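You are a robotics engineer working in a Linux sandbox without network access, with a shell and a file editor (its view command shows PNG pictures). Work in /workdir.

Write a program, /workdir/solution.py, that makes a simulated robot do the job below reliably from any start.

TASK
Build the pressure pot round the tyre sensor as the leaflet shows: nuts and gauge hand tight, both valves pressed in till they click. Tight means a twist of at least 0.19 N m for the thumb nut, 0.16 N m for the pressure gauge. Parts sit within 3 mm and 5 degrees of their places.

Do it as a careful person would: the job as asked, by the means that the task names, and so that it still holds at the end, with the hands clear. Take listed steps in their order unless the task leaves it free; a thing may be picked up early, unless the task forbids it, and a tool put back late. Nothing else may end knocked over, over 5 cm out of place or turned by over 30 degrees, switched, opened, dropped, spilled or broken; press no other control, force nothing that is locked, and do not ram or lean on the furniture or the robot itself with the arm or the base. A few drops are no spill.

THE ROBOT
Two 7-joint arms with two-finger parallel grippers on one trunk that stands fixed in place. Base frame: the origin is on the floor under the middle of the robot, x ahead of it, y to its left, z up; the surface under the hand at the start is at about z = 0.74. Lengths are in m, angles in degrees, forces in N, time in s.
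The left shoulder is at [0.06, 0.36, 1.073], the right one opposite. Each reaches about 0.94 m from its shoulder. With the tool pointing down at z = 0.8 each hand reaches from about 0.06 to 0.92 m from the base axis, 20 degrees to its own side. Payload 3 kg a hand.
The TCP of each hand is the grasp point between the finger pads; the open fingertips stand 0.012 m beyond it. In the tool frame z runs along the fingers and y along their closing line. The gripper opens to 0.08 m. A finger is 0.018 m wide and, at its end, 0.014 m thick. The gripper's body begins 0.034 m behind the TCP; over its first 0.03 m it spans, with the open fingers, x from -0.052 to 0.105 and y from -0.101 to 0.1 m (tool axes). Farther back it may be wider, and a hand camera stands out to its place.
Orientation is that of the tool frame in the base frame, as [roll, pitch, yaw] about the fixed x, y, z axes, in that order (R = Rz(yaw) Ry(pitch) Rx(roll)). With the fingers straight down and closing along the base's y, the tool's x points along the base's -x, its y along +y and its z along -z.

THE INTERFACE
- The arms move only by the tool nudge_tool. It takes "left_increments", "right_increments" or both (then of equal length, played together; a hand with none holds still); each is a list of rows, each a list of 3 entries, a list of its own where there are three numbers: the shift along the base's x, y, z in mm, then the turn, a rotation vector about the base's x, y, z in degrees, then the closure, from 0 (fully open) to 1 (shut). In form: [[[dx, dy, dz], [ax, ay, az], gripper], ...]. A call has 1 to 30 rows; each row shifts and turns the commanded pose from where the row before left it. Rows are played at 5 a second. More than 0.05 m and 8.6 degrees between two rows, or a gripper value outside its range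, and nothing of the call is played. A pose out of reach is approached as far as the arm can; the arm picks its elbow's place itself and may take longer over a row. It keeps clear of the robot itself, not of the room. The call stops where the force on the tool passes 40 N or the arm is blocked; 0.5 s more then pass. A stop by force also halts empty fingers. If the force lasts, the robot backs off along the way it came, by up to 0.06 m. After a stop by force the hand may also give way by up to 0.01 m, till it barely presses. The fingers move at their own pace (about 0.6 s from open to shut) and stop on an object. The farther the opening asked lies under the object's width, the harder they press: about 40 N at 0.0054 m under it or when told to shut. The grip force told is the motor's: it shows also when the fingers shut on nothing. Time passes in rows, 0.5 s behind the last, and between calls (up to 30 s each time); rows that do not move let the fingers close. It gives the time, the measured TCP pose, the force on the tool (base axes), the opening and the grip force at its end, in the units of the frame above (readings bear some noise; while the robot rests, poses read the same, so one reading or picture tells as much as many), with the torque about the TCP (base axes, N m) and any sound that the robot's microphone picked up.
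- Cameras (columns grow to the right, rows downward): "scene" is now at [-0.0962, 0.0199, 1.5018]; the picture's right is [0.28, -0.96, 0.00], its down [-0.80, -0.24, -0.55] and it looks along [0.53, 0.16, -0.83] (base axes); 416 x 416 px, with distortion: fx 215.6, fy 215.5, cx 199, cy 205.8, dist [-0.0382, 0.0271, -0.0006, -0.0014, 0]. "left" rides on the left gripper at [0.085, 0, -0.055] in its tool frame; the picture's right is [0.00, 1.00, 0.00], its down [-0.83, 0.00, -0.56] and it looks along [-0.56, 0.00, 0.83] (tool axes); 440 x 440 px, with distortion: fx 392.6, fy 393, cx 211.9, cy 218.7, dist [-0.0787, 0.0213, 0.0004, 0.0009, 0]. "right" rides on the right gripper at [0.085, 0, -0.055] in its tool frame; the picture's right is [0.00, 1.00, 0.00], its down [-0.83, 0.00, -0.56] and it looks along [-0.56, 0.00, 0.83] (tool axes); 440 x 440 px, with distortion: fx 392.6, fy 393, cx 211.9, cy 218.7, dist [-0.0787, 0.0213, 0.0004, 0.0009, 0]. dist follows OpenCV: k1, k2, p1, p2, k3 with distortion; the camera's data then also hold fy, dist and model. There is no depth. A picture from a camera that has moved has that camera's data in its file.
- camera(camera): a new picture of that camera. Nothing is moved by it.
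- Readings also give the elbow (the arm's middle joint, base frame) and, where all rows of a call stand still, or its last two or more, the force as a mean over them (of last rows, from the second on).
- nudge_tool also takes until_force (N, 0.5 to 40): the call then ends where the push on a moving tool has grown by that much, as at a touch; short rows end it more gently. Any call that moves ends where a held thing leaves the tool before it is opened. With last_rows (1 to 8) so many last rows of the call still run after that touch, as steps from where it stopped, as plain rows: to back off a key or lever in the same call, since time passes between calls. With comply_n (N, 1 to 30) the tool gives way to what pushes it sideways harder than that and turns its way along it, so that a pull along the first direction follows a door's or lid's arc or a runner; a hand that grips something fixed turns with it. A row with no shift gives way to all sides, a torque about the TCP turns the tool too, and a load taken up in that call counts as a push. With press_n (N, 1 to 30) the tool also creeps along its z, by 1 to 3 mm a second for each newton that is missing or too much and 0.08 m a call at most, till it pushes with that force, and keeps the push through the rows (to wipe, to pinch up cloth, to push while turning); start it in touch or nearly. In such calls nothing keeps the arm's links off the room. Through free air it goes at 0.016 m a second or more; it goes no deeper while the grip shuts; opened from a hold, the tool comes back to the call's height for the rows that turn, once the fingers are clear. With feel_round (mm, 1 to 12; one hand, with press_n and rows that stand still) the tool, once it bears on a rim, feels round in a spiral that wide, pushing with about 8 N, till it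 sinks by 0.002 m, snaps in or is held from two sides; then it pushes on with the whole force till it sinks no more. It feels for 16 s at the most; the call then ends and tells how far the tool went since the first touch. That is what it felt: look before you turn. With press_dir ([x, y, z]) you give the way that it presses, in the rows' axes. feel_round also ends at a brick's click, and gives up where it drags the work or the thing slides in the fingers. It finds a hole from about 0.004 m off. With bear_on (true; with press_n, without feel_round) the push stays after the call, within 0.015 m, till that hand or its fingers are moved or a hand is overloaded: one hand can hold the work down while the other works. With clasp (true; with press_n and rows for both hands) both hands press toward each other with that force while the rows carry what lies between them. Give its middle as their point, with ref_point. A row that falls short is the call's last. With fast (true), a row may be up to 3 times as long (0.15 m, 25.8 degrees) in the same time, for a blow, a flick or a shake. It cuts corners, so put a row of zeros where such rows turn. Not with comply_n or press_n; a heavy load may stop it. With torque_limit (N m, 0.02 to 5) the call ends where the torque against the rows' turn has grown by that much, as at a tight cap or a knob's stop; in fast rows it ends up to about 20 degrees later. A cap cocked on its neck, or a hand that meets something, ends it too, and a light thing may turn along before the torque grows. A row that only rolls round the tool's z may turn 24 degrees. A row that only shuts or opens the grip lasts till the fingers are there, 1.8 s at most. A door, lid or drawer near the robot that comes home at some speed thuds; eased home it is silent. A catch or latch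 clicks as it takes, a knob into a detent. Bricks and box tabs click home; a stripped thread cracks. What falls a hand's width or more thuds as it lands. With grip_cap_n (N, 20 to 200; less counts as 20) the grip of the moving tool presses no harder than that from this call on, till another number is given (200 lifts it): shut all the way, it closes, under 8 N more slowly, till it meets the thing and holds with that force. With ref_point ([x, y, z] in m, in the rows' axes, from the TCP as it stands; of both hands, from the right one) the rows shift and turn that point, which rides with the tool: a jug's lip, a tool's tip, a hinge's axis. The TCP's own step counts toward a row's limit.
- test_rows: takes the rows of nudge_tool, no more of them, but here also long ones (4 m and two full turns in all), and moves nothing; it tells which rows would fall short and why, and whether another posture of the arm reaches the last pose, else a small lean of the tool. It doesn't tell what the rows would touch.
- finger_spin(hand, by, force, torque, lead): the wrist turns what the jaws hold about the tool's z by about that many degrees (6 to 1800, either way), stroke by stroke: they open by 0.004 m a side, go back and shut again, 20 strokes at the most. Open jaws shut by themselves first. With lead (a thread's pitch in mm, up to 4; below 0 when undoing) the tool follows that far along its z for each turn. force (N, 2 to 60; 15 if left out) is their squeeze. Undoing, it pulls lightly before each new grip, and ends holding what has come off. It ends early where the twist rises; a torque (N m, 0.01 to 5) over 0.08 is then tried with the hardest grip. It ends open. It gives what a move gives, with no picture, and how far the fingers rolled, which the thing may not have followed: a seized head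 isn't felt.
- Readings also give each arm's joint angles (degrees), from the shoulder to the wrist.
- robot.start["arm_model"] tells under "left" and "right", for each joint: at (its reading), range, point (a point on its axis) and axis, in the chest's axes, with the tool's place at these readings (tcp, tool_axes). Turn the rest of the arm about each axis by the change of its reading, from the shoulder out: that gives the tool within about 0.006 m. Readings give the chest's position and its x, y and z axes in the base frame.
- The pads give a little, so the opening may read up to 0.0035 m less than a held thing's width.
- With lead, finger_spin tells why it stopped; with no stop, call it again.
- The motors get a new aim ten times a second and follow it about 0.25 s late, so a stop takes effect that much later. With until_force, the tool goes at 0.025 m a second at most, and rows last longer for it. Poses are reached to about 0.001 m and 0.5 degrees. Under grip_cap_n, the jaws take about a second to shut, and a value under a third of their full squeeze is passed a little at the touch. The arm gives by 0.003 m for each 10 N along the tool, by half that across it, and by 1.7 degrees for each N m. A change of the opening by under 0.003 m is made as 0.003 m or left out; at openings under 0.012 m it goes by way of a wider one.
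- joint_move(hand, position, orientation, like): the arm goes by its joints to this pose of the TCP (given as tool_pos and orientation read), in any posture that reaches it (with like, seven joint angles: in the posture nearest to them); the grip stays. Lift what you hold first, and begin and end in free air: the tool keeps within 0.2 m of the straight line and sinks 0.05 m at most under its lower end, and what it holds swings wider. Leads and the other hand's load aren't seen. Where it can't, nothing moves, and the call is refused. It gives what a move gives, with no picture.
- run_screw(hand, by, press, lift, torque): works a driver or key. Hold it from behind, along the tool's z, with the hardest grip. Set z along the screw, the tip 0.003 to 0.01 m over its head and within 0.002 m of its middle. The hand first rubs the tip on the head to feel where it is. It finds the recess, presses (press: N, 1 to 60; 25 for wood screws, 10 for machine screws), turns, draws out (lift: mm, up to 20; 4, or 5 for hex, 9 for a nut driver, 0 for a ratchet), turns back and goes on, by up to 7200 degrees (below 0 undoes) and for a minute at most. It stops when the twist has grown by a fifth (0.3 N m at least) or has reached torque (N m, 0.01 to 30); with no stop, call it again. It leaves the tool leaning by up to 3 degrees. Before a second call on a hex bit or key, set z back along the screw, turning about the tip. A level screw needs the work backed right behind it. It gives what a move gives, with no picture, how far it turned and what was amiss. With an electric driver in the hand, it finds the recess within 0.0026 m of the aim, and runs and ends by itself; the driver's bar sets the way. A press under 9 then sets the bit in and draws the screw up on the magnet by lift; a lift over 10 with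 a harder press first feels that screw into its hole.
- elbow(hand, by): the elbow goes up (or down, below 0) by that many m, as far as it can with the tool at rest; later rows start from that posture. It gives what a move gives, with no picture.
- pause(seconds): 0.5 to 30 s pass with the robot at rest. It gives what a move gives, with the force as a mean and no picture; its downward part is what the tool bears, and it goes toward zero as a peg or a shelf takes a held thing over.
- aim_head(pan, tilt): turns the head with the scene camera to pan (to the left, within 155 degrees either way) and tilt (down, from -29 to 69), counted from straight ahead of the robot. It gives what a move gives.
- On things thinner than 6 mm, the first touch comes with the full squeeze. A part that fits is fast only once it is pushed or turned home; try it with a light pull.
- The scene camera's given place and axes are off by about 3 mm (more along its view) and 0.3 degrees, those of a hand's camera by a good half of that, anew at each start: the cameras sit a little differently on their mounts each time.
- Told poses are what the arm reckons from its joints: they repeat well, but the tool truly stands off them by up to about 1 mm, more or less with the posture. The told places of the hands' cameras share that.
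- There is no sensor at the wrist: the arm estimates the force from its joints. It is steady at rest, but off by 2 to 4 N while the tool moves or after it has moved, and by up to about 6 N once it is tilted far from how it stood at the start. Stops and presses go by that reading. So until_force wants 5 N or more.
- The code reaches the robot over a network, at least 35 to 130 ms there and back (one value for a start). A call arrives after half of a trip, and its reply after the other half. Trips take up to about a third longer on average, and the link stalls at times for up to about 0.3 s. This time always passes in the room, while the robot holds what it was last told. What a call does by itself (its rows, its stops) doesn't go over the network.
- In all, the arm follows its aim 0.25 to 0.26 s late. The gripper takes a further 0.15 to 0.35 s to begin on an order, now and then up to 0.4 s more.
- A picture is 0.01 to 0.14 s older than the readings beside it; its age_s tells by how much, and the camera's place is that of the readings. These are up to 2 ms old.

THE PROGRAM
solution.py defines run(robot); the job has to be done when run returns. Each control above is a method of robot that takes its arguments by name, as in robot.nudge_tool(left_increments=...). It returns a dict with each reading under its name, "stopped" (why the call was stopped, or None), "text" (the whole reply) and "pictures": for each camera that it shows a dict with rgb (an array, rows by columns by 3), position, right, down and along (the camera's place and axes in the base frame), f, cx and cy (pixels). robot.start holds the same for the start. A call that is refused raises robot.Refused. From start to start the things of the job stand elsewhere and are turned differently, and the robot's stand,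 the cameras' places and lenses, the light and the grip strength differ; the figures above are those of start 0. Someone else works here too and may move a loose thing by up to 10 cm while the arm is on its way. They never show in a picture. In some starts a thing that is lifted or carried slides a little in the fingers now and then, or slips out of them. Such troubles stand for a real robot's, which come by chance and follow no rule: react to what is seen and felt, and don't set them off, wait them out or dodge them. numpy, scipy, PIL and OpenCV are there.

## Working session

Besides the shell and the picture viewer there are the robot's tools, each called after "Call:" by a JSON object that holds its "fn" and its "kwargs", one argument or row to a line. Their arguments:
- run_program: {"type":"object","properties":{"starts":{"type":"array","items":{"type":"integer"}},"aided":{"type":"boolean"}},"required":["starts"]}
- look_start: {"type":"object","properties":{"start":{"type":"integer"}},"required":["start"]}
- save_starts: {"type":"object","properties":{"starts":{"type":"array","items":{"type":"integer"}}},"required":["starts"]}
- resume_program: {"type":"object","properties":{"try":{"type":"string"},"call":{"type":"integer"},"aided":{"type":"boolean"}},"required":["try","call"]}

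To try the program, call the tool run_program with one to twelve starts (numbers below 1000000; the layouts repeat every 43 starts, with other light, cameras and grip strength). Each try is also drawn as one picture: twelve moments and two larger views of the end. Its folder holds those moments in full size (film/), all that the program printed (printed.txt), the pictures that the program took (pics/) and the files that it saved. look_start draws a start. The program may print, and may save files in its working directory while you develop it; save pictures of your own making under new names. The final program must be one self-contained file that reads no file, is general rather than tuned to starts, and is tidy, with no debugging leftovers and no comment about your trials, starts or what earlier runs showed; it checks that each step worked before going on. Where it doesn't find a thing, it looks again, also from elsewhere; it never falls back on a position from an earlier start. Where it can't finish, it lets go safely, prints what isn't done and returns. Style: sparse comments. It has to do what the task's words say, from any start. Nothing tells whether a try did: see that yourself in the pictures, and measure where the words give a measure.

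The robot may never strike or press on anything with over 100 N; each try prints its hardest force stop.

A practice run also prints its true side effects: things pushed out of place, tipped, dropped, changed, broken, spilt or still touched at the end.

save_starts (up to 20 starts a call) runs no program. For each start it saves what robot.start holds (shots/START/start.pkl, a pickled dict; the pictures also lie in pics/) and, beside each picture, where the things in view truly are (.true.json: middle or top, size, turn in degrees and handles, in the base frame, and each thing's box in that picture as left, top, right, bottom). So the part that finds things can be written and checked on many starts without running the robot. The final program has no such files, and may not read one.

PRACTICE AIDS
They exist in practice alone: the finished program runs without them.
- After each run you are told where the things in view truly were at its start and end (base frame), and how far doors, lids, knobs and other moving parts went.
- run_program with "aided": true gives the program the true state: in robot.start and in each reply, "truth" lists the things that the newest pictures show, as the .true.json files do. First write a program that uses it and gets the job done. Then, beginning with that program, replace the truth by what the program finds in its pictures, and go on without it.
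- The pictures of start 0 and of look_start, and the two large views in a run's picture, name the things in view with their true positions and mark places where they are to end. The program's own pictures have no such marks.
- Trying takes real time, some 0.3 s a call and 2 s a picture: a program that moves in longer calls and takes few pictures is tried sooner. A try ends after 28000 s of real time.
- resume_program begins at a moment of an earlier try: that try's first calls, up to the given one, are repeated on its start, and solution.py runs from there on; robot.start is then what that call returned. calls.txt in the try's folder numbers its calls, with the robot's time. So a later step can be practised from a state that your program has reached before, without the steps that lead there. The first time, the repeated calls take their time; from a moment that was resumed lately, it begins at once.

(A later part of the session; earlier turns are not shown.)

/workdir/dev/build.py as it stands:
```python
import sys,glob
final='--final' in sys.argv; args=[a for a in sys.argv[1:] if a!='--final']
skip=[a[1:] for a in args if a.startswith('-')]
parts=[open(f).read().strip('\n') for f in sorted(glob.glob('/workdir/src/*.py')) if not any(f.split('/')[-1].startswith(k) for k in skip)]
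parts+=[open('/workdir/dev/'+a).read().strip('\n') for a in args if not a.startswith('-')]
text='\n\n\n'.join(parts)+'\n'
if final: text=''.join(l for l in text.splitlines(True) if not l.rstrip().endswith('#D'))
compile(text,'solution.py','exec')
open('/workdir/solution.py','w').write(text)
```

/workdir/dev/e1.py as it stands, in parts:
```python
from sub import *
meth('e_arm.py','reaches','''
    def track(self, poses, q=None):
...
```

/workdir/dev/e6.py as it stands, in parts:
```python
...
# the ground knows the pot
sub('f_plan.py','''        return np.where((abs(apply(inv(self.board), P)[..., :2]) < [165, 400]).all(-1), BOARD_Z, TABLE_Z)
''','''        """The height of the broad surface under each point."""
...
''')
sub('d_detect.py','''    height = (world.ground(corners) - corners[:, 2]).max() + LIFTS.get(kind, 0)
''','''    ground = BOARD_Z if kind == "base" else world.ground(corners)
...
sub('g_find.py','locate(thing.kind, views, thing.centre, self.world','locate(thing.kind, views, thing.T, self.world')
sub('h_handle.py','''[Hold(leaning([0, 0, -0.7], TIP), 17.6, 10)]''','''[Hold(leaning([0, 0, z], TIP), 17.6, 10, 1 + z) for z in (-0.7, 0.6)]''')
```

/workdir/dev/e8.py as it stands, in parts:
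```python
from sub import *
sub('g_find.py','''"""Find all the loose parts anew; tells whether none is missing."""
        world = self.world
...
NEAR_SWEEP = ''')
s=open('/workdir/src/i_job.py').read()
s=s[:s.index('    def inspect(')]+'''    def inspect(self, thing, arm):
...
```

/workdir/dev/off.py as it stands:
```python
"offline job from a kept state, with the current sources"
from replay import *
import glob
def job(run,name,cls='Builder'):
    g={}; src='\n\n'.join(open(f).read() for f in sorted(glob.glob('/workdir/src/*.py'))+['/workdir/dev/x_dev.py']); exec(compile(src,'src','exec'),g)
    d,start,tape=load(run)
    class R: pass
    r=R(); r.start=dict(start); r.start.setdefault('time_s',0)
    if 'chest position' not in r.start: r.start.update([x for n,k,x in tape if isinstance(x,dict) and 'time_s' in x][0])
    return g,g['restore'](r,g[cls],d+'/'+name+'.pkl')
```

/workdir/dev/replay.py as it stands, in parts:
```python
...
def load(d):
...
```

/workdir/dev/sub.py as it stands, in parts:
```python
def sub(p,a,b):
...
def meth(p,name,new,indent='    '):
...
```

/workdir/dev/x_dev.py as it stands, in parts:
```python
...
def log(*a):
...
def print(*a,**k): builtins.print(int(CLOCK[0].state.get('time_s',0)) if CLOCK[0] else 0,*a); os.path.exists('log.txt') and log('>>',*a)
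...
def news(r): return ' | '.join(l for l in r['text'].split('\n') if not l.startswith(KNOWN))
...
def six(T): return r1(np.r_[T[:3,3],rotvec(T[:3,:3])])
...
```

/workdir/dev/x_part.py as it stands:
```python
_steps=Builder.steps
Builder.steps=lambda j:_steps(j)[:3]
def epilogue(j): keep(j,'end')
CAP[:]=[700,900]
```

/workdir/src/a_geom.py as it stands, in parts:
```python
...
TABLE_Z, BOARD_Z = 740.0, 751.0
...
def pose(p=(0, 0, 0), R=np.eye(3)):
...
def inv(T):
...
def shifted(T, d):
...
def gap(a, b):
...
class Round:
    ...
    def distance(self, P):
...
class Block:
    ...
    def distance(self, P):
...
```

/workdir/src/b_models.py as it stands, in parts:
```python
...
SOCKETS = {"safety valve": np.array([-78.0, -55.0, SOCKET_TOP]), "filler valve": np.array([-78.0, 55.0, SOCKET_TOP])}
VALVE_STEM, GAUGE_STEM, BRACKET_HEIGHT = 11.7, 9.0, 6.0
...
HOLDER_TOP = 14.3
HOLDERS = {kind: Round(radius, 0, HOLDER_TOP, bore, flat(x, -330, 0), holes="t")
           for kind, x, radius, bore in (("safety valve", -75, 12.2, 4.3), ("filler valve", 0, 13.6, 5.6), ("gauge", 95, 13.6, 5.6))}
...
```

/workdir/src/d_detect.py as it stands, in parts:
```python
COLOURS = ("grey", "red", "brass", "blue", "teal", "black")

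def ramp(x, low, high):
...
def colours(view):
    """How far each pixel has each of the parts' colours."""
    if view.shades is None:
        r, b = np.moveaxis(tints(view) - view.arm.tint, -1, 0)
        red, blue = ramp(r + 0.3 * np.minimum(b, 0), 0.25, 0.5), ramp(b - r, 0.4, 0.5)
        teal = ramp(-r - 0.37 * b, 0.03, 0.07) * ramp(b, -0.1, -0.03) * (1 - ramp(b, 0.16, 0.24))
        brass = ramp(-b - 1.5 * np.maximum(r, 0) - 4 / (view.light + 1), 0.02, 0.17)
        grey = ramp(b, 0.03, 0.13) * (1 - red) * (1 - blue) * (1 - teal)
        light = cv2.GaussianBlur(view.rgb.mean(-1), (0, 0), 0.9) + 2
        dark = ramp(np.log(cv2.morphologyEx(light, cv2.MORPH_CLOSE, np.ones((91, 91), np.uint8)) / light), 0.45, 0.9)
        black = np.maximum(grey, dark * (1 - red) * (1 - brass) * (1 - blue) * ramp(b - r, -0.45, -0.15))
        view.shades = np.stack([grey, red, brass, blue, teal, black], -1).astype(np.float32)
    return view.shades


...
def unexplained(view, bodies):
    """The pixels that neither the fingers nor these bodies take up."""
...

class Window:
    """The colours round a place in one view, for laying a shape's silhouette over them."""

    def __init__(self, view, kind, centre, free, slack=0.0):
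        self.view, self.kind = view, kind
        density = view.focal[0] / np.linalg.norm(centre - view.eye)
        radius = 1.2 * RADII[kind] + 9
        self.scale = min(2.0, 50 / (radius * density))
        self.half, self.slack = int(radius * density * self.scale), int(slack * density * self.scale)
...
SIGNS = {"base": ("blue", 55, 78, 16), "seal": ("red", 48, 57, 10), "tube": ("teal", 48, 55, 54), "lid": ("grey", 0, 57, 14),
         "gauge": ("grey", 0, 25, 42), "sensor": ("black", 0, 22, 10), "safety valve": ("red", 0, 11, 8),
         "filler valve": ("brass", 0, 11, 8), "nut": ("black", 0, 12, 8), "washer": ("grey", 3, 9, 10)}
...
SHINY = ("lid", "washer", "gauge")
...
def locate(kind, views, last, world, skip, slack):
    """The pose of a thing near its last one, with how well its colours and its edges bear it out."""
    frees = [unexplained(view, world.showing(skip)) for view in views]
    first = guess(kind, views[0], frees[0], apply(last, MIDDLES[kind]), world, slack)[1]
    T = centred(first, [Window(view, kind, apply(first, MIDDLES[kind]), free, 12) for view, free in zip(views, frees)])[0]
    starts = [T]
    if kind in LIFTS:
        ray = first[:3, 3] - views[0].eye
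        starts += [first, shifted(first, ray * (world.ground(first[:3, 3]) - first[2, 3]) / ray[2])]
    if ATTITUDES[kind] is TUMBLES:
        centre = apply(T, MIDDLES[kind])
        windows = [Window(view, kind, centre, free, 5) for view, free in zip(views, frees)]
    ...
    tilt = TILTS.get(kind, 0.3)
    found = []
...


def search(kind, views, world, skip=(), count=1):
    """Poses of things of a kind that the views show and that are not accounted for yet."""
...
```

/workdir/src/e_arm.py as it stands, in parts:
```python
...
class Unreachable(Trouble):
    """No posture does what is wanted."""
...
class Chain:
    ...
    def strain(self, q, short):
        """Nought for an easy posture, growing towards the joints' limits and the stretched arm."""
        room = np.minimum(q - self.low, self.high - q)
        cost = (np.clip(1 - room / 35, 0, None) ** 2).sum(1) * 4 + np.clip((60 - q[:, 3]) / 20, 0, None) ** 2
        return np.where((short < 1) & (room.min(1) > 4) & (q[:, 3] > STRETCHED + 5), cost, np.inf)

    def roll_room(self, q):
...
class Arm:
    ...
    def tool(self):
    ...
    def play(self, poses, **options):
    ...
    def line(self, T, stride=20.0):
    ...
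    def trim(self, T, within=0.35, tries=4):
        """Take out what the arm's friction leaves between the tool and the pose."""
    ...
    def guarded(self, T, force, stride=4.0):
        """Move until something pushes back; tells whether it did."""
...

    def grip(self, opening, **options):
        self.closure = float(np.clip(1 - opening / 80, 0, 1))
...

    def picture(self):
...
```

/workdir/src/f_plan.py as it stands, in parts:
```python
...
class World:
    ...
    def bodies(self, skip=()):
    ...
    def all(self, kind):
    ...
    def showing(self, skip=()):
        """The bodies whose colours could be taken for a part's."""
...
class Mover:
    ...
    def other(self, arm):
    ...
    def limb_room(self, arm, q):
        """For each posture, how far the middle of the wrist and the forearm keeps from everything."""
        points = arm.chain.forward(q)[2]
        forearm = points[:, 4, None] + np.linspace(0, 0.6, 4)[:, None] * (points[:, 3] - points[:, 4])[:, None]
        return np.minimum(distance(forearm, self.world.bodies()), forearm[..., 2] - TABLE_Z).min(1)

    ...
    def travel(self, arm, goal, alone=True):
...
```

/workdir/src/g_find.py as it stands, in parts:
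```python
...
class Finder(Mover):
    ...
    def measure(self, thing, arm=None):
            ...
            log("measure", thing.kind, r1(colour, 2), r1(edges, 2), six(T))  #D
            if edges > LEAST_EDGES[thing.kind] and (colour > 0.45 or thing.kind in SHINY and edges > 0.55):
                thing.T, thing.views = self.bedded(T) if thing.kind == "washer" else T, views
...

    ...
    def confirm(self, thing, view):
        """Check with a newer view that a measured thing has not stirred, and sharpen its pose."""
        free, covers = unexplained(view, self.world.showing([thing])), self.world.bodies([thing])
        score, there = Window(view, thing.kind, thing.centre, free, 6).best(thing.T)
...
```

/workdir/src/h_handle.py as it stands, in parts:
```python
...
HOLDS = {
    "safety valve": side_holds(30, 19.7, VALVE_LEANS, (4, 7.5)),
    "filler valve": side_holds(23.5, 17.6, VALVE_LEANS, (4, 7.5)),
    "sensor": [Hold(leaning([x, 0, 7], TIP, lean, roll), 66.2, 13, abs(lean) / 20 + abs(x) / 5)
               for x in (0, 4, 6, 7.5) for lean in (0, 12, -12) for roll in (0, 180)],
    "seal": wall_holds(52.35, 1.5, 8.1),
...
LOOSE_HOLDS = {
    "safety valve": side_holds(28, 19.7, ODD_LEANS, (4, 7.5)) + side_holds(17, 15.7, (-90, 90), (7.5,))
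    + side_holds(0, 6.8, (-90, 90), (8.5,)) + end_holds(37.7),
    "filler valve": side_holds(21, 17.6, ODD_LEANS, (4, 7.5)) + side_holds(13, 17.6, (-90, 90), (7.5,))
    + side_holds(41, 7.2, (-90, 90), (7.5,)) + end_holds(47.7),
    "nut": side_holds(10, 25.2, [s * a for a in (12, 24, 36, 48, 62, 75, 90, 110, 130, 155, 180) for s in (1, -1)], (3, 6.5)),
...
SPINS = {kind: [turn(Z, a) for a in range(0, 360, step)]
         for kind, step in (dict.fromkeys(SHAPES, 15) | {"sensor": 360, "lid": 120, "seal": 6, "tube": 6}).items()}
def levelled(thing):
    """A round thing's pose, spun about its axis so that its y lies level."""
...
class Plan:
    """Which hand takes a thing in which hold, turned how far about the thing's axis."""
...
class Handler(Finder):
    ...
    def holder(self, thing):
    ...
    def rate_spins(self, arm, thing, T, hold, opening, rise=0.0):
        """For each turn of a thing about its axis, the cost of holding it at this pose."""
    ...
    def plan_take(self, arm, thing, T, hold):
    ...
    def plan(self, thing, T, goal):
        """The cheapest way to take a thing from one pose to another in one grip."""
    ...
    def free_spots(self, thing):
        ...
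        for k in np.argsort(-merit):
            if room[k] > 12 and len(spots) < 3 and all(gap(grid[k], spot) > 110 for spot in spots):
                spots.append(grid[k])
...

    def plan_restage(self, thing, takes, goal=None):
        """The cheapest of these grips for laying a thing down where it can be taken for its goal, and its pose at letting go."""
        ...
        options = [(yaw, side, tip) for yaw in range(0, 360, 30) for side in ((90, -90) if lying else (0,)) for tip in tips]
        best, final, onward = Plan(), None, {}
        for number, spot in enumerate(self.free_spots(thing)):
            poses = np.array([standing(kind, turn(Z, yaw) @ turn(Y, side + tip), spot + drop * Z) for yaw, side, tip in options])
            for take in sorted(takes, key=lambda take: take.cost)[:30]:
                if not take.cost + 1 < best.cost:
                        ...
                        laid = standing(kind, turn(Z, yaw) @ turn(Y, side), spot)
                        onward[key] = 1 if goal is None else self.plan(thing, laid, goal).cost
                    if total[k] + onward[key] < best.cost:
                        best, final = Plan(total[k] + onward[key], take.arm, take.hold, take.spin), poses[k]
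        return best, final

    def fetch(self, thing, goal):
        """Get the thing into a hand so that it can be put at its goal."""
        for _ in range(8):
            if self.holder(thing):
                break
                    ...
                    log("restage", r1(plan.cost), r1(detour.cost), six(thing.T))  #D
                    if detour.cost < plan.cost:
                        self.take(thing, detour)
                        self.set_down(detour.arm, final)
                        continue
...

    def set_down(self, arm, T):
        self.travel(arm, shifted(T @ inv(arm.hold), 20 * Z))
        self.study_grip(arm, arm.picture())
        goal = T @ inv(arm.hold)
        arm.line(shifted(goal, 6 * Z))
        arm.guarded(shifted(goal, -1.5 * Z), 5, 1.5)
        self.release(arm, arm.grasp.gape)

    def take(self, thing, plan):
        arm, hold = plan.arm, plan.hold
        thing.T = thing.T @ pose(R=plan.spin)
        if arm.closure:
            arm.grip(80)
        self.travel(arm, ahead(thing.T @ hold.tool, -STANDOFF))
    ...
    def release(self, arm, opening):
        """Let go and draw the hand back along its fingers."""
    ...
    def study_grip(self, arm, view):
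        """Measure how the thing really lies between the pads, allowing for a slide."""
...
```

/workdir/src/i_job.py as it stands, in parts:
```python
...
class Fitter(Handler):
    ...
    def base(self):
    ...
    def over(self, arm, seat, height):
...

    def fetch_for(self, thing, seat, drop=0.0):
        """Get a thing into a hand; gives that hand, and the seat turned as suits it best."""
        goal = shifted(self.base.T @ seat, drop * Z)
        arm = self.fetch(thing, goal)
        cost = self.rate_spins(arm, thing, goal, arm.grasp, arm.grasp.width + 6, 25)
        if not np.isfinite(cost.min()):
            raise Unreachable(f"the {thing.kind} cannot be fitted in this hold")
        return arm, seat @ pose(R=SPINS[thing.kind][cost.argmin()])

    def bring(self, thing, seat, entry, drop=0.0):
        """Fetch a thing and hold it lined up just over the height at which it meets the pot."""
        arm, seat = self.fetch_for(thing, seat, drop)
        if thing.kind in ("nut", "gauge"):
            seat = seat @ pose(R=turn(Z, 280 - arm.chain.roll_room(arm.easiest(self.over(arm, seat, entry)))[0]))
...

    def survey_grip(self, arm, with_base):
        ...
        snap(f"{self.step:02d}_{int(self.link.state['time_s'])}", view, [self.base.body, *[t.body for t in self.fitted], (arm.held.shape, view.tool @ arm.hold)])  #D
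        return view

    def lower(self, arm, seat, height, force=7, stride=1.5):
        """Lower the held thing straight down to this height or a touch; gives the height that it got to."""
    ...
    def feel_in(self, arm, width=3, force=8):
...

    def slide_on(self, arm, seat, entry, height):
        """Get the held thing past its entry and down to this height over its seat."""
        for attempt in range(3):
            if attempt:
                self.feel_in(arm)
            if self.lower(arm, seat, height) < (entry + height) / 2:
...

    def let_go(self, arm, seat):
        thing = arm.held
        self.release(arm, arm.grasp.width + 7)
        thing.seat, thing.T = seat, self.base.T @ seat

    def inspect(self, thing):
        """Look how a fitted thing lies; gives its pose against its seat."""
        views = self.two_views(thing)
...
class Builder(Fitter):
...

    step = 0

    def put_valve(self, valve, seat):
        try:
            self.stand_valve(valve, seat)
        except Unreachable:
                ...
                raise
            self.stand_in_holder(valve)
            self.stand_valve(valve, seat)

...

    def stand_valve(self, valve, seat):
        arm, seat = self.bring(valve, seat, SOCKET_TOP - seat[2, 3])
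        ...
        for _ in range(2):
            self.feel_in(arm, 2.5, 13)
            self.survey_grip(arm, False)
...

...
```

```bash
cd /workdir/dev; cat > /tmp/e4.py <<'EOF'
from sub import *
sub('f_plan.py','''        """For each posture, how far the middle of the wrist and the forearm keeps from everything."""''','''        """For each posture, how far the middle of the wrist and the forearm keeps from everything, the other arm's foot included."""''')
sub('f_plan.py','''        return np.minimum(distance(forearm, self.world.bodies()), forearm[..., 2] - TABLE_Z).min(1)''','''        foot = np.linalg.norm((forearm - self.other(arm).chain.points[0])[..., :2], axis=-1) - 175
        return np.minimum.reduce([distance(forearm, self.world.bodies()), forearm[..., 2] - TABLE_Z, foot]).min(1)''')
sub('e_arm.py','''        """Nought for an easy posture, growing towards the joints' limits and the stretched arm."""''','''        """Nought for an easy posture, growing towards the joints' limits, the stretched arm and the elbow swung over."""''')
sub('e_arm.py','''+ np.clip((60 - q[:, 3]) / 20, 0, None) ** 2
''','''+ np.clip((60 - q[:, 3]) / 20, 0, None) ** 2
        cost += np.clip((abs(q[:, 2]) - 90) / 30, 0, None) ** 2
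''')
meth('i_job.py','put_valve','')
meth('i_job.py','stand_in_holder','')
sub('i_job.py','''    step = 0



''','''    step = 0

''')
sub('i_job.py','def stand_valve(','def put_valve(')
meth('i_job.py','fetch_for','')
sub('i_job.py','''        arm, seat = self.fetch_for(thing, seat, drop)
''','''        goal = shifted(self.base.T @ seat, drop * Z)
        arm = self.fetch(thing, goal)
        cost = self.rate_spins(arm, thing, goal, arm.grasp, arm.grasp.width + 6, 25)
        if not np.isfinite(cost.min()):
            raise Unreachable(f"the {thing.kind} cannot be fitted in this hold")
        seat = seat @ pose(R=SPINS[thing.kind][cost.argmin()])
''')
sub('i_job.py','''


    def bring(''','''

    def bring(''')
sub('i_job.py','''  #D
        return view
''','''  #D
''')
meth('i_job.py','feel_in','')
sub('i_job.py','''


    def slide_on(''','''

    def slide_on(''')
s=open('/workdir/src/i_job.py').read().replace('self.feel_in(arm, ','arm.feel_in(').replace('self.feel_in(arm)','arm.feel_in()'); open('/workdir/src/i_job.py','w').write(s)
sub('e_arm.py','''    def grip(self''','''    def feel_in(self, width=3, force=8):
        self.play([self.aim], press_n=force, feel_round=width, press_dir=[0, 0, -1])
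        log("feel", news(self.link.state))  #D

    def grip(self''')
meth('i_job.py','let_go','''
    def let_go(self, arm, seat):
        thing = arm.held
        thing.seat = seat
        self.release(arm, arm.grasp.width + 7)
        thing.T = self.base.T @ seat
''')
sub('h_handle.py','''    def plan_restage(self''','''    def plan_stand(self, valve, takes, goal):
        """The cheapest of these grips for standing a valve in its holder on the way to its goal, and its pose there."""
        T = self.world.board @ HOLDERS[valve.kind].at @ pose((HOLDER_TOP - VALVE_STEM) * Z)
        best, final, onward = Plan(), None, self.plan(valve, T, goal).cost + 1
        for take in takes:
            if take.cost + onward < best.cost:
                total = take.cost + onward + self.rate_spins(take.arm, valve, T, take.hold, take.hold.width + 6, 25)
                if total.min() < best.cost:
                    best, final = Plan(total.min(), take.arm, take.hold, take.spin), T @ pose(R=SPINS[valve.kind][total.argmin()])
        return best, final

    def plan_restage(self''')
sub('h_handle.py','''        best, final, onward = Plan(), None, {}
''','''        takes, onward = sorted(takes, key=lambda take: take.cost)[:30], {}
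        best, final = self.plan_stand(thing, takes, goal) if lying and goal is not None else (Plan(), None)
''')
sub('h_handle.py','''            for take in sorted(takes, key=lambda take: take.cost)[:30]:''','''            for take in takes:''')
sub('h_handle.py','''all(gap(grid[k], spot) > 110 for spot in spots):''','''gap(grid[k], thing.centre) > 30 and all(gap(grid[k], spot) > 110 for spot in spots):''')
sub('h_handle.py','''        for _ in range(8):
            if self.holder(thing):''','''        for attempt in range(8):
            if self.holder(thing):''')
sub('h_handle.py','if detour.cost < plan.cost:','if detour.cost + attempt < plan.cost:')
meth('h_handle.py','set_down','''
    def set_down(self, arm, T):
        bore = VALVE_STEM if "valve" in arm.held.kind and T[2, 2] > 0.9 else 0
        self.travel(arm, shifted(T @ inv(arm.hold), (20 + bore / 2) * Z))
        self.study_grip(arm, arm.picture())
        goal = T @ inv(arm.hold)
        arm.line(shifted(goal, (6 + bore) * Z))
        if bore:
            arm.trim(shifted(goal, (3 + bore) * Z))
        if arm.guarded(shifted(arm.aim, (goal[2, 3] - 1.5 - arm.aim[2, 3]) * Z), 5, 1.5) and bore and arm.tool[2, 3] > goal[2, 3] + 5:
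            arm.feel_in()
        self.release(arm, arm.grasp.gape)
''')
# things that stand before the pot
sub('d_detect.py','''COLOURS = ("grey", "red", "brass", "blue", "teal", "black")''','''COLOURS = ("grey", "red", "brass", "blue", "teal", "black", "dark")''')
sub('d_detect.py','''        black = np.maximum(grey, dark * (1 - red) * (1 - brass) * (1 - blue) * ramp(b - r, -0.45, -0.15))
        view.shades = np.stack([grey, red, brass, blue, teal, black], -1).astype(np.float32)''','''        dark *= (1 - red) * (1 - brass) * (1 - blue) * ramp(b - r, -0.45, -0.15)
        view.shades = np.stack([grey, red, brass, blue, teal, np.maximum(grey, dark), dark], -1).astype(np.float32)''')
sub('d_detect.py','''class Window:''','''def vacant(view, kind, world, skip):
    """The pixels where a thing may show: clear of all others, or standing out from the pot by its colour."""
    free, colour = unexplained(view, world.showing(skip)), SIGNS[kind][0]
    pot = [thing for thing in world.things if thing not in skip and (thing.kind == "base" or thing.seat is not None)]
    if colour == "grey" or not pot:
        return free
    alike = [([piece for piece in thing.shape if piece.colour == colour], thing.T) for thing in pot]
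    own = colours(view)[..., COLOURS.index("dark" if colour == "black" else colour)] > 0.5
    return np.maximum(free, own * unexplained(view, world.showing([*skip, *pot]) + alike))


class Window:''')
s=open('/workdir/src/d_detect.py').read(); assert s.count('unexplained(view, world.showing(skip)) for view')==2
open('/workdir/src/d_detect.py','w').write(s.replace('unexplained(view, world.showing(skip)) for view','vacant(view, kind, world, skip) for view'))
sub('g_find.py','unexplained(view, self.world.showing([thing]))','vacant(view, thing.kind, self.world, [thing])')
EOF
PYTHONPATH=. python3 /tmp/e4.py; cat ../src/c_vision.py | sed -n 1,64p; cat mj.py cv.py | head -60
```

```text
class View:
    """A picture with its camera; a hand's view also knows where the tool and the fingers were."""

    def __init__(self, picture, arm=None):
        u, _, vt = np.linalg.svd(np.array([picture["right"], picture["down"], picture["along"]], float).T)
        self.told = pose(1000 * np.array(picture["position"], float), u @ vt)
        self.camera = self.told
        self.focal = np.array([picture["f"], picture.get("fy", picture["f"])], float)
        self.centre = np.array([picture["cx"], picture["cy"]], float)
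        self.dist = np.array(picture.get("dist", np.zeros(5)), float)
        self.rgb = np.asarray(picture["rgb"], np.float32)
        self.size = np.array(self.rgb.shape[1::-1])
        self.arm, self.covers, self.shades = arm, [], None
        if arm:
            self.tool, self.opening = self.told @ inv(MOUNT), arm.opening
            self.camera, self.covers = self.tool @ arm.mount, [(fingers(self.opening), self.tool)]
        r, g, b = cv2.split(cv2.GaussianBlur(self.rgb, (0, 0), 0.7) / np.median(self.rgb, axis=(0, 1)).clip(1)
                            * np.median(self.rgb[..., 1]))
        tones = cv2.merge([(r + g + b) / 3, 1.5 * (r - g), 1.5 * (b - g)])
        self.slopes = [cv2.Scharr(tones, cv2.CV_32F, k, 1 - k) / 32 for k in (1, 0)]
        self.light = cv2.GaussianBlur(tones[..., 0], (0, 0), 2)
        self.grain = float(np.median(np.linalg.norm(self.slopes[0], axis=-1)))

    @property
    def eye(self):
        return self.camera[:3, 3]

    def from_tool(self):
        """The same view with the tool's frame for the world."""
        view = copy.copy(self)
        view.camera, view.covers = self.arm.mount, [(fingers(self.opening), np.eye(4))]
        return view

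    def project(self, P):
        q = (np.asarray(P, float) - self.eye) @ self.camera[:3, :3]
        depth = np.maximum(q[..., 2], 1.0)
        x, y = np.clip(q[..., 0] / depth, -2, 2), np.clip(q[..., 1] / depth, -2, 2)
        k1, k2, p1, p2, k3 = self.dist
        r = x * x + y * y
        return self.centre + self.focal * np.stack(
            [x * k + 2 * p1 * x * y + p2 * (r + 2 * x * x), y * k + p1 * (r + 2 * y * y) + 2 * p2 * x * y], -1)

    def rays(self, uv):
        K = np.array([[self.focal[0], 0, self.centre[0]], [0, self.focal[1], self.centre[1]], [0, 0, 1]])
        xy = cv2.undistortPoints(np.asarray(uv, float).reshape(-1, 1, 2), K, self.dist)[:, 0]
        return unit(np.c_[xy, np.ones(len(xy))] @ self.camera[:3, :3].T)

    def on_level(self, uv, z):
        d = self.rays(uv)
        return self.eye + d * ((z - self.eye[2]) / np.minimum(d[:, 2], -1e-3))[:, None]

    def inside(self, uv, margin=3):
        return ((uv > margin) & (uv < self.size - 1 - margin)).all(-1)

    def edge_strength(self, uv, normal):
        """Contrast across the given normals at these pixels, against the picture's grain."""
        u, v = (np.ascontiguousarray(uv[..., k], np.float32) for k in (0, 1))
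        gx, gy = (cv2.remap(s, u, v, cv2.INTER_CUBIC) for s in self.slopes)
        nx, ny = normal[..., 0, None], normal[..., 1, None]
        across = np.linalg.norm(gx * nx + gy * ny, axis=-1)
        along = np.linalg.norm(gy * nx - gx * ny, axis=-1)
        return np.maximum(across - 0.7 * along, 0)

"mj.py RUN name...: montage of snaps -> v/m.jpg"
import sys,glob,cv2,numpy as np
d=glob.glob('/workdir/runs/%s*'%sys.argv[1])[0]; L=[]
n=len(sys.argv)-2; c=1 if n==1 else 2 if n<=4 else 3; s={1:880,2:660,3:500}[c]
for f in sys.argv[2:]:
    im=cv2.imread(d+'/'+f+('' if '.' in f else '.jpg')); im=cv2.resize(im,(s,s),interpolation=cv2.INTER_AREA); cv2.putText(im,f,(5,18),0,.6,(0,255,255),2); L.append(im)
while len(L)%c: L.append(L[0]*0)
cv2.imwrite('/workdir/v/m.jpg',np.vstack([np.hstack(L[k:k+c]) for k in range(0,len(L),c)]))
"all hand views of a run from its tape, with the kept mounts (current sources)"
from data import *
from replay import load
import glob
def hand_views(run):
    d,start,tape=load(run); ks=sorted(glob.glob(d+'/k*.pkl')); k=pickle.load(open(ks[0],'rb')); st=start; out=[]
    arms={h:NS(mount=a[0],tint=a[1],name=h) for h,a in zip(('right','left'),k['arms'])}
    for n,a,r in tape:
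        if isinstance(r,str): continue
        if 'time_s' in r: st=r
        if n=='camera' and a['camera']!='scene' and 'time_s' in st:
            h=a['camera']; arms[h].opening=1000*st[h+'_grip_width']; v=View(r['pictures'][h],arms[h]); v.time=st['time_s']; out.append(v)
    return out
def at(V,*ts): return [min(V,key=lambda v:abs(v.time-t)) for t in ts]
def kept(run,name): return pickle.load(open(glob.glob('/workdir/runs/%s*'%run)[0]+'/'+name+'.pkl','rb'))
```

```bash
cd /workdir/dev; cat >> off.py <<'EOF'
def views(g,j,run,*ts):
    "the hand views of a run nearest to these times"
    d,start,tape=load(run); st=start; out=[]
    for n,a,r in tape:
        if isinstance(r,str): continue
        if 'time_s' in r: st=r
        if n=='camera' and a['camera']!='scene': out.append((st,a['camera'],r['pictures'][a['camera']]))
    if not ts: return [o[0]['time_s'] for o in out]
    V=[]
    for t in ts:
        st,h,p=min(out,key=lambda o:abs(o[0]['time_s']-t)); j.link.state=st; V.append(g['View'](p,j.arms[h=='left']))
    return V
EOF
cat > /tmp/t4.py <<'EOF'
import sys; sys.path.insert(0,'/workdir/dev')
from off import *
g,j=job('037_start31','k00_step'); globals().update(g)
print([t for t in views(g,j,'037_start31') if 360<t<490])
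v=j.world.all('safety valve')[0]; T0=j.base.T@pose(SOCKETS[v.kind]-6*Z)
for ts in ((376,380),(478,483)):
    V=views(g,j,'037_start31',*ts); T,c,e=locate(v.kind,V,T0,j.world,[v],25); print(six(T),c,e,six(T0))
V=views(g,j,'037_start31',387); print([(s,six(T)) for s,T in search(v.kind,V,j.world,[v])])
import time
goal=j.base.T@pose(SOCKETS[v.kind]-VALVE_STEM*Z)
v.T=levelled(v); t=time.time(); p=j.plan(v,v.T,goal); print(p.cost)
takes=[j.plan_take(a,v,v.T,h) for h in HOLDS[v.kind]+LOOSE_HOLDS[v.kind] for a in j.arms]; p,f=j.plan_restage(v,takes,goal); print(p.cost,p.arm.name,six(f),time.time()-t)
EOF
OFFLINE=1 python3 /tmp/t4.py
```

```text
0 REPLAY OFF right [-210.8, 119.6, -21.6, 0.0, 0.0, -0.0]
0 REPLAY OFF left [-312.6, 103.5, -101.0, 1.3, 5.0, 30.0]
0 [369.6, 371.4, 375.4, 380.4, 386.1, 395.3, 397.1, 400.3, 402.6, 407.8, 409.7, 412.5, 414.3, 419.0, 421.4, 423.6, 425.1, 430.6, 432.4, 434.5, 436.3, 437.9, 440.1, 442.5, 444.9, 450.2, 452.8, 454.8, 457.2, 460.0, 463.1, 470.2, 472.6, 481.2, 483.2, 488.7]
380 [368.1, 142.3, 772.6, 2.1, -2.1, 0.1] 0.4510852172970772 0.7303658436835179 [366.8, 141.3, 774.1, -0.4, -0.1, -93.2]
483 [369.2, 142.2, 773.3, 5.0, -1.4, -93.1] 0.4674699008464813 0.6453688015872431 [366.8, 141.3, 774.1, -0.4, -0.1, -93.2]
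386 [(0.1479128897190094, [424.7, 355.4, 786.5, -142.6, 0.1, -0.0])]
386 inf
386 13.178668900819208 right [372.7, 278.8, 760.7, -23.5, 87.8, 23.5] 16.198257446289062
```

```bash
cd /workdir/dev; cat > /tmp/e5.py <<'EOF'
from sub import *
sub('g_find.py','''(colour > 0.45 or thing.kind in SHINY and edges > 0.55)''','''(colour > 0.45 or edges > 0.55 and (colour > 0.3 or thing.kind in SHINY))''')
meth('h_handle.py','plan_stand','''
    def plan_stand(self, valve, takes, T, onward):
        """The cheapest of these grips for standing a valve in its holder, and its pose there."""
        best, final = Plan(), None
        for take in takes:
            if take.cost + onward < best.cost:
                total = take.cost + onward + self.rate_spins(take.arm, valve, T, take.hold, take.hold.width + 6, 25)
                if total.min() < best.cost:
                    best, final = Plan(total.min(), take.arm, take.hold, take.spin), T @ pose(R=SPINS[valve.kind][total.argmin()])
        return best, final
''')
sub('h_handle.py','''        best, final = self.plan_stand(thing, takes, goal) if lying and goal is not None else (Plan(), None)
''','''        best, final, upright, from_upright = Plan(), None, None, np.inf
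        if lying and goal is not None:
            upright = self.world.board @ HOLDERS[kind].at @ pose((HOLDER_TOP - VALVE_STEM) * Z)
            from_upright = self.plan(thing, upright, goal).cost + 1
            best, final = self.plan_stand(thing, takes, upright, from_upright)
''')
sub('h_handle.py','''                        onward[key] = 1 if goal is None else self.plan(thing, laid, goal).cost
''','''                        onward[key] = 1 if goal is None else self.plan(thing, laid, goal).cost
                        if onward[key] > from_upright + 4:
                            onward[key] = min(onward[key], from_upright + self.plan(thing, laid, upright).cost)
''')
EOF
PYTHONPATH=. python3 /tmp/e5.py; OFFLINE=1 python3 /tmp/t4.py | tail -1; python3 build.py x_dev.py x_part.py x_end.py
```

```text
386 13.178668900819208 right [372.7, 278.8, 760.7, -23.5, 87.8, 23.5] 23.279266119003296
```

Call:
{"fn": "run_program", "kwargs": {
  "starts": [31,3,4,7,10,13,25,30],
  "aided": true
}}

```text
start 31: the program ran to its end; ended at 428 s after 175 calls; force stops 0; side effects: none; picture: runs/038_start31/film.png
truly, at the start (base frame, m): pot base middle [0.42, 0.07, 0.804], turned 177.0 degrees; sealed tyre sensor middle [0.476, 0.263, 0.764], turned 110.0 degrees; rubber seal middle [0.6, 0.42, 0.761], turned -90.0 degrees; pot tube middle [0.621, 0.198, 0.778], turned 2.0 degrees; rubber seal middle [0.45, 0.42, 0.761], turned -90.0 degrees; pot lid middle [0.603, -0.1, 0.773], turned -90.0 degrees; thumb nut middle [0.374, -0.186, 0.758], turned 38.0 degrees; thumb nut middle [0.475, -0.296, 0.758], turned 24.0 degrees; thumb nut middle [0.336, -0.262, 0.752], turned -90.0 degrees; pressure gauge middle [0.61, -0.24, 0.776], turned -90.0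 degrees; filler valve middle [0.575, 0.031, 0.76], turned 179.0 degrees; safety valve middle [0.526, -0.261, 0.76], turned -41.0 degrees; beige parts board middle [0.515, 0.09, 0.753], turned -90.0 degrees; pressure pot leaflet middle [0.811, 0.084, 0.873], turned -93.0 degrees
truly, at the end (base frame, m): pot base middle [0.42, 0.071, 0.804], turned 177.0 degrees; sealed tyre sensor middle [0.476, 0.263, 0.764], turned 110.0 degrees; rubber seal middle [0.6, 0.42, 0.761], turned -90.0 degrees; pot tube middle [0.621, 0.198, 0.778], turned 2.0 degrees; rubber seal middle [0.45, 0.42, 0.761], turned -90.0 degrees; pot lid middle [0.603, -0.1, 0.773], turned -90.0 degrees; thumb nut middle [0.374, -0.186, 0.758], turned 38.0 degrees; thumb nut middle [0.475, -0.296, 0.758], turned 24.0 degrees; thumb nut middle [0.336, -0.262, 0.752], turned -90.0 degrees; pressure gauge middle [0.61, -0.24, 0.776], turned -90.0 degrees; filler valve middle [0.574, 0.031, 0.76], turned 179.0 degrees; safety valve middle [0.368, 0.142, 0.788], turned -163.0 degrees
177 safety valve: the safety valve does not go into its socket
218 safety valve: the safety valve does not stand in its socket
303 filler valve: there is no way to grip the filler valve
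345 filler valve: the right hand cannot be lifted from there
347 filler valve: the right hand cannot be lifted from there
379 filler valve: there is no way to grip the filler valve
421 filler valve: the right hand cannot be lifted from there
423 filler valve: the right hand cannot be lifted from there
423 Stopped: the filler valve could not be fitted.
428 Not done: filler valve, sensor.

start 3: the program ran to its end; ended at 625 s after 272 calls; force stops 1, the hardest at 40 N; side effects: none; picture: runs/038_start3/film.png
truly, at the start (base frame, m): pot base middle [0.615, 0.188, 0.804], turned 85.0 degrees; sealed tyre sensor middle [0.493, 0.359, 0.764], turned -77.0 degrees; rubber seal middle [0.7, 0.507, 0.761], turned -90.0 degrees; pot tube middle [0.694, 0.362, 0.778], turned -90.0 degrees; rubber seal middle [0.55, 0.508, 0.761], turned -90.0 degrees; pot lid middle [0.699, -0.013, 0.773], turned -90.0 degrees; thick washer middle [0.576, 0.028, 0.76], turned -90.0 degrees; thick washer middle [0.576, -0.027, 0.76], turned -90.0 degrees; thick washer middle [0.576, -0.082, 0.76], turned -90.0 degrees; thumb nut middle [0.434, 0.058, 0.752], turned 90.0 degrees; thumb nut middle [0.746, 0.098, 0.758], turned 137.0 degrees; thumb nut middle [0.594, -0.191, 0.758], turned -89.0 degrees; pressure gauge middle [0.705, -0.153, 0.776], turned -90.0 degrees; filler valve middle [0.455, -0.162, 0.76], turned -10.0 degrees; safety valve middle [0.572, -0.292, 0.749], turned 157.0 degrees; beige parts board middle [0.613, 0.178, 0.753], turned -90.0 degrees
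truly, at the end (base frame, m): pot base middle [0.615, 0.188, 0.804], turned 85.0 degrees; sealed tyre sensor middle [0.594, 0.191, 0.79], turned 85.0 degrees; rubber seal middle [0.7, 0.507, 0.761], turned -90.0 degrees; pot tube middle [0.694, 0.362, 0.778], turned -90.0 degrees; rubber seal middle [0.55, 0.508, 0.761], turned -90.0 degrees; pot lid middle [0.699, -0.013, 0.773], turned -90.0 degrees; thick washer middle [0.577, 0.028, 0.76], turned -90.0 degrees; thick washer middle [0.576, -0.027, 0.76], turned -90.0 degrees; thick washer middle [0.576, -0.082, 0.76], turned -90.0 degrees; thumb nut middle [0.434, 0.058, 0.752], turned 90.0 degrees; thumb nut middle [0.594, -0.191, 0.758], turned -89.0 degrees; pressure gauge middle [0.705, -0.153, 0.776], turned -90.0 degrees; filler valve middle [0.679, 0.127, 0.793], turned -117.0 degrees; safety valve middle [0.688, 0.237, 0.788], turned -139.0 degrees
624 The pot is built.

start 4: the program ran to its end; ended at 461 s after 225 calls; force stops 0; side effects: none; picture: runs/038_start4/film.png
truly, at the start (base frame, m): pot base middle [0.664, 0.038, 0.804], turned -104.0 degrees; sealed tyre sensor middle [0.532, 0.223, 0.764], turned -157.0 degrees; rubber seal middle [0.747, 0.351, 0.761], turned -90.0 degrees; pot tube middle [0.743, 0.206, 0.778], turned -90.0 degrees; rubber seal middle [0.597, 0.349, 0.761], turned -90.0 degrees; pot lid middle [0.755, -0.169, 0.773], turned -90.0 degrees; thick washer middle [0.631, -0.13, 0.76], turned -90.0 degrees; thick washer middle [0.632, -0.185, 0.76], turned -90.0 degrees; thick washer middle [0.632, -0.24, 0.76], turned -90.0 degrees; thumb nut middle [0.487, -0.1, 0.752], turned 89.0 degrees; thumb nut middle [0.51, -0.353, 0.758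], turned 131.0 degrees; pressure gauge middle [0.763, -0.309, 0.776], turned -90.0 degrees; filler valve middle [0.666, -0.26, 0.76], turned 106.0 degrees; safety valve middle [0.617, -0.338, 0.76], turned 97.0 degrees; beige parts board middle [0.665, 0.02, 0.753], turned -90.0 degrees
truly, at the end (base frame, m): pot base middle [0.664, 0.038, 0.804], turned -104.0 degrees; sealed tyre sensor middle [0.685, 0.034, 0.79], turned -104.0 degrees; rubber seal middle [0.747, 0.351, 0.761], turned -90.0 degrees; pot tube middle [0.743, 0.206, 0.778], turned -90.0 degrees; rubber seal middle [0.597, 0.349, 0.761], turned -90.0 degrees; pot lid middle [0.755, -0.169, 0.773], turned -90.0 degrees; thick washer middle [0.631, -0.13, 0.76], turned -90.0 degrees; thick washer middle [0.632, -0.185, 0.76], turned -90.0 degrees; thick washer middle [0.632, -0.24, 0.76], turned -90.0 degrees; thumb nut middle [0.51, -0.353, 0.758], turned 131.0 degrees; pressure gauge middle [0.763, -0.309, 0.776], turned -90.0 degrees; filler valve middle [0.61, 0.108, 0.793], turned 137.0 degrees; safety valve middle [0.584, 0.001, 0.788], turned -98.0 degrees
411 the sensor has been moved
461 The pot is built.

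start 7: the program ran to its end; ended at 270 s after 145 calls; force stops 0; side effects: none; picture: runs/038_start7/film.png
truly, at the start (base frame, m): pot base middle [0.661, 0.057, 0.804], turned -89.0 degrees; sealed tyre sensor middle [0.602, 0.222, 0.764], turned -171.0 degrees; rubber seal middle [0.794, 0.361, 0.761], turned -89.0 degrees; pot tube middle [0.792, 0.216, 0.778], turned -89.0 degrees; rubber seal middle [0.644, 0.359, 0.761], turned -89.0 degrees; pot lid middle [0.806, -0.159, 0.773], turned -89.0 degrees; thick washer middle [0.682, -0.121, 0.76], turned -89.0 degrees; thick washer middle [0.683, -0.176, 0.76], turned -89.0 degrees; thick washer middle [0.684, -0.231, 0.76], turned -89.0 degrees; thumb nut middle [0.65, -0.368, 0.758], turned -137.0 degrees; thumb nut middle [0.576, -0.186, 0.758], turned -75.0 degrees; thumb nut middle [0.675, -0.323, 0.758], turned 93.0 degrees; pressure gauge middle [0.752, -0.298, 0.771], turned 92.0 degrees; filler valve middle [0.582, -0.122, 0.76], turned 106.0 degrees; safety valve middle [0.567, -0.303, 0.76], turned 40.0 degrees; beige parts board middle [0.715, 0.03, 0.753], turned -89.0 degrees
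truly, at the end (base frame, m): pot base middle [0.661, 0.057, 0.804], turned -89.0 degrees; sealed tyre sensor middle [0.683, 0.057, 0.79], turned -89.0 degrees; rubber seal middle [0.794, 0.361, 0.761], turned -89.0 degrees; pot tube middle [0.792, 0.216, 0.778], turned -89.0 degrees; rubber seal middle [0.644, 0.359, 0.761], turned -89.0 degrees; pot lid middle [0.806, -0.159, 0.773], turned -89.0 degrees; thick washer middle [0.682, -0.121, 0.76], turned -89.0 degrees; thick washer middle [0.683, -0.176, 0.76], turned -89.0 degrees; thick washer middle [0.684, -0.231, 0.76], turned -89.0 degrees; thumb nut middle [0.65, -0.368, 0.758], turned -137.0 degrees; thumb nut middle [0.576, -0.185, 0.758], turned -75.0 degrees; thumb nut middle [0.675, -0.323, 0.758], turned 93.0 degrees; pressure gauge middle [0.752, -0.298, 0.771], turned 92.0 degrees; filler valve middle [0.591, 0.111, 0.793], turned 162.0 degrees; safety valve middle [0.593, 0.001, 0.788], turned -106.0 degrees
270 The pot is built.

start 10: the program ran to its end; ended at 483 s after 218 calls; force stops 0; side effects: none; picture: runs/038_start10/film.png
truly, at the start (base frame, m): pot base middle [0.52, -0.023, 0.804], turned -96.0 degrees; sealed tyre sensor middle [0.696, 0.071, 0.764], turned 67.0 degrees; rubber seal middle [0.697, 0.345, 0.761], turned -90.0 degrees; pot tube middle [0.693, 0.2, 0.778], turned -90.0 degrees; rubber seal middle [0.547, 0.344, 0.761], turned -90.0 degrees; pot lid middle [0.704, -0.175, 0.773], turned -90.0 degrees; thick washer middle [0.58, -0.136, 0.76], turned -90.0 degrees; thick washer middle [0.581, -0.191, 0.76], turned -90.0 degrees; thick washer middle [0.581, -0.246, 0.76], turned -90.0 degrees; thumb nut middle [0.441, 0.149,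 0.752], turned -81.0 degrees; thumb nut middle [0.517, -0.297, 0.758], turned 35.0 degrees; pressure gauge middle [0.712, -0.315, 0.776], turned -90.0 degrees; filler valve middle [0.528, -0.338, 0.76], turned -67.0 degrees; safety valve middle [0.446, -0.334, 0.757], turned 179.0 degrees; beige parts board middle [0.614, 0.014, 0.753], turned -90.0 degrees
truly, at the end (base frame, m): pot base middle [0.52, -0.023, 0.804], turned -96.0 degrees; sealed tyre sensor middle [0.542, -0.024, 0.79], turned -95.0 degrees; rubber seal middle [0.697, 0.345, 0.761], turned -90.0 degrees; pot tube middle [0.693, 0.2, 0.778], turned -90.0 degrees; rubber seal middle [0.547, 0.344, 0.761], turned -90.0 degrees; pot lid middle [0.703, -0.175, 0.773], turned -90.0 degrees; thick washer middle [0.58, -0.136, 0.76], turned -90.0 degrees; thick washer middle [0.581, -0.191, 0.76], turned -90.0 degrees; thick washer middle [0.581, -0.246, 0.76], turned -90.0 degrees; thumb nut middle [0.517, -0.297, 0.758], turned 35.0 degrees; pressure gauge middle [0.711, -0.315, 0.776], turned -90.0 degrees; safety valve middle [0.446, -0.07, 0.788], turned -88.0 degrees
482 The pot is built.

start 13: the program ran to its end; ended at 424 s after 199 calls; force stops 0; side effects: none; picture: runs/038_start13/film.png
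truly, at the start (base frame, m): pot base middle [0.512, 0.032, 0.804], turned -95.0 degrees; sealed tyre sensor middle [0.509, 0.25, 0.764], turned 35.0 degrees; rubber seal middle [0.7, 0.37, 0.761], turned -90.0 degrees; pot tube middle [0.66, 0.208, 0.778], turned 102.0 degrees; rubber seal middle [0.55, 0.37, 0.761], turned -90.0 degrees; pot lid middle [0.703, -0.15, 0.773], turned -90.0 degrees; thick washer middle [0.58, -0.11, 0.76], turned -90.0 degrees; thick washer middle [0.58, -0.165, 0.76], turned -90.0 degrees; thick washer middle [0.58, -0.22, 0.76], turned -90.0 degrees; thumb nut middle [0.765, -0.02, 0.758], turned 108.0 degrees; thumb nut middle [0.603, -0.373, 0.752], turned -176.0 degrees; thumb nut middle [0.528, -0.369, 0.75], turned 159.0 degrees; pressure gauge middle [0.71, -0.29, 0.776], turned -90.0 degrees; filler valve middle [0.667, -0.008, 0.76], turned -101.0 degrees; safety valve middle [0.509, -0.316, 0.76], turned -169.0 degrees; beige parts board middle [0.615, 0.04, 0.753], turned -90.0 degrees
truly, at the end (base frame, m): pot base middle [0.511, 0.032, 0.804], turned -96.0 degrees; sealed tyre sensor middle [0.533, 0.031, 0.79], turned -95.0 degrees; rubber seal middle [0.7, 0.37, 0.761], turned -90.0 degrees; pot tube middle [0.66, 0.208, 0.778], turned 102.0 degrees; rubber seal middle [0.55, 0.37, 0.761], turned -90.0 degrees; pot lid middle [0.703, -0.15, 0.773], turned -90.0 degrees; thick washer middle [0.58, -0.165, 0.76], turned -90.0 degrees; thick washer middle [0.58, -0.22, 0.76], turned -90.0 degrees; thumb nut middle [0.603, -0.373, 0.752], turned -176.0 degrees; thumb nut middle [0.528, -0.369, 0.75], turned 159.0 degrees; pressure gauge middle [0.71, -0.29, 0.776], turned -90.0 degrees; filler valve middle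 [0.448, 0.094, 0.793], turned 166.0 degrees; safety valve middle [0.438, -0.016, 0.788], turned -97.0 degrees
424 The pot is built.

start 25: the program ran to its end; ended at 447 s after 208 calls; force stops 0; side effects: none; picture: runs/038_start25/film.png
truly, at the start (base frame, m): pot base middle [0.509, 0.056, 0.804], turned -11.0 degrees; sealed tyre sensor middle [0.677, 0.024, 0.764], turned 178.0 degrees; rubber seal middle [0.7, 0.37, 0.761], turned -90.0 degrees; pot tube middle [0.695, 0.225, 0.778], turned -90.0 degrees; rubber seal middle [0.55, 0.37, 0.761], turned -90.0 degrees; pot lid middle [0.703, -0.15, 0.773], turned -90.0 degrees; thick washer middle [0.58, -0.11, 0.76], turned -90.0 degrees; thick washer middle [0.58, -0.165, 0.76], turned -90.0 degrees; thick washer middle [0.58, -0.22, 0.76], turned -90.0 degrees; thumb nut middle [0.657, 0.093, 0.758], turned 112.0 degrees; thumb nut middle [0.442, -0.277, 0.752], turned -79.0 degrees; thumb nut middle [0.471, -0.353, 0.758], turned 107.0 degrees; pressure gauge middle [0.71, -0.29, 0.776], turned -90.0 degrees; filler valve middle [0.528, -0.251, 0.76], turned 117.0 degrees; safety valve middle [0.463, -0.107, 0.76], turned -151.0 degrees; beige parts board middle [0.615, 0.04, 0.753], turned -90.0 degrees
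truly, at the end (base frame, m): pot base middle [0.509, 0.056, 0.804], turned -11.0 degrees; sealed tyre sensor middle [0.512, 0.077, 0.79], turned -11.0 degrees; rubber seal middle [0.7, 0.37, 0.761], turned -90.0 degrees; pot tube middle [0.695, 0.225, 0.778], turned -90.0 degrees; rubber seal middle [0.55, 0.37, 0.761], turned -90.0 degrees; pot lid middle [0.703, -0.15, 0.773], turned -90.0 degrees; thick washer middle [0.58, -0.11, 0.76], turned -90.0 degrees; thick washer middle [0.58, -0.165, 0.76], turned -90.0 degrees; thick washer middle [0.58, -0.22, 0.76], turned -90.0 degrees; thumb nut middle [0.442, -0.277, 0.752], turned -79.0 degrees; thumb nut middle [0.471, -0.353, 0.758], turned 107.0 degrees; pressure gauge middle [0.71, -0.29, 0.776], turned -90.0 degrees; filler valve middle [0.442, -0.001, 0.793], turned 164.0 degrees; safety valve middle [0.551, -0.022, 0.788], turned -112.0 degrees
447 The pot is built.

start 30: the program ran to its end; ended at 261 s after 149 calls; force stops 0; side effects: none; picture: runs/038_start30/film.png
truly, at the start (base frame, m): pot base middle [0.564, 0.061, 0.804], turned -13.0 degrees; sealed tyre sensor middle [0.752, 0.043, 0.764], turned -134.0 degrees; rubber seal middle [0.753, 0.375, 0.761], turned -91.0 degrees; pot tube middle [0.763, 0.182, 0.778], turned 126.0 degrees; rubber seal middle [0.603, 0.377, 0.761], turned -91.0 degrees; pot lid middle [0.749, -0.145, 0.773], turned -91.0 degrees; thick washer middle [0.626, -0.103, 0.76], turned -91.0 degrees; thick washer middle [0.625, -0.158, 0.76], turned -91.0 degrees; thick washer middle [0.625, -0.213, 0.76], turned -91.0 degrees; thumb nut middle [0.771, -0.039, 0.758], turned 90.0 degrees; thumb nut middle [0.511, -0.106, 0.758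], turned 51.0 degrees; thumb nut middle [0.556, -0.25, 0.758], turned 78.0 degrees; pressure gauge middle [0.753, -0.285, 0.776], turned -91.0 degrees; filler valve middle [0.494, -0.218, 0.76], turned -76.0 degrees; safety valve middle [0.672, -0.348, 0.76], turned -106.0 degrees; beige parts board middle [0.663, 0.046, 0.753], turned -91.0 degrees
truly, at the end (base frame, m): pot base middle [0.564, 0.061, 0.804], turned -13.0 degrees; sealed tyre sensor middle [0.568, 0.082, 0.79], turned -12.0 degrees; rubber seal middle [0.753, 0.375, 0.761], turned -91.0 degrees; pot tube middle [0.763, 0.182, 0.778], turned 126.0 degrees; rubber seal middle [0.603, 0.377, 0.761], turned -91.0 degrees; pot lid middle [0.748, -0.145, 0.773], turned -91.0 degrees; thick washer middle [0.625, -0.159, 0.76], turned -91.0 degrees; thick washer middle [0.625, -0.214, 0.76], turned -91.0 degrees; thumb nut middle [0.771, -0.039, 0.758], turned 90.0 degrees; thumb nut middle [0.556, -0.25, 0.758], turned 78.0 degrees; pressure gauge middle [0.753, -0.285, 0.776], turned -91.0 degrees; filler valve middle [0.495, 0.006, 0.793], turned 174.0 degrees; safety valve middle [0.602, -0.018, 0.788], turned -111.0 degrees
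260 The pot is built.
```

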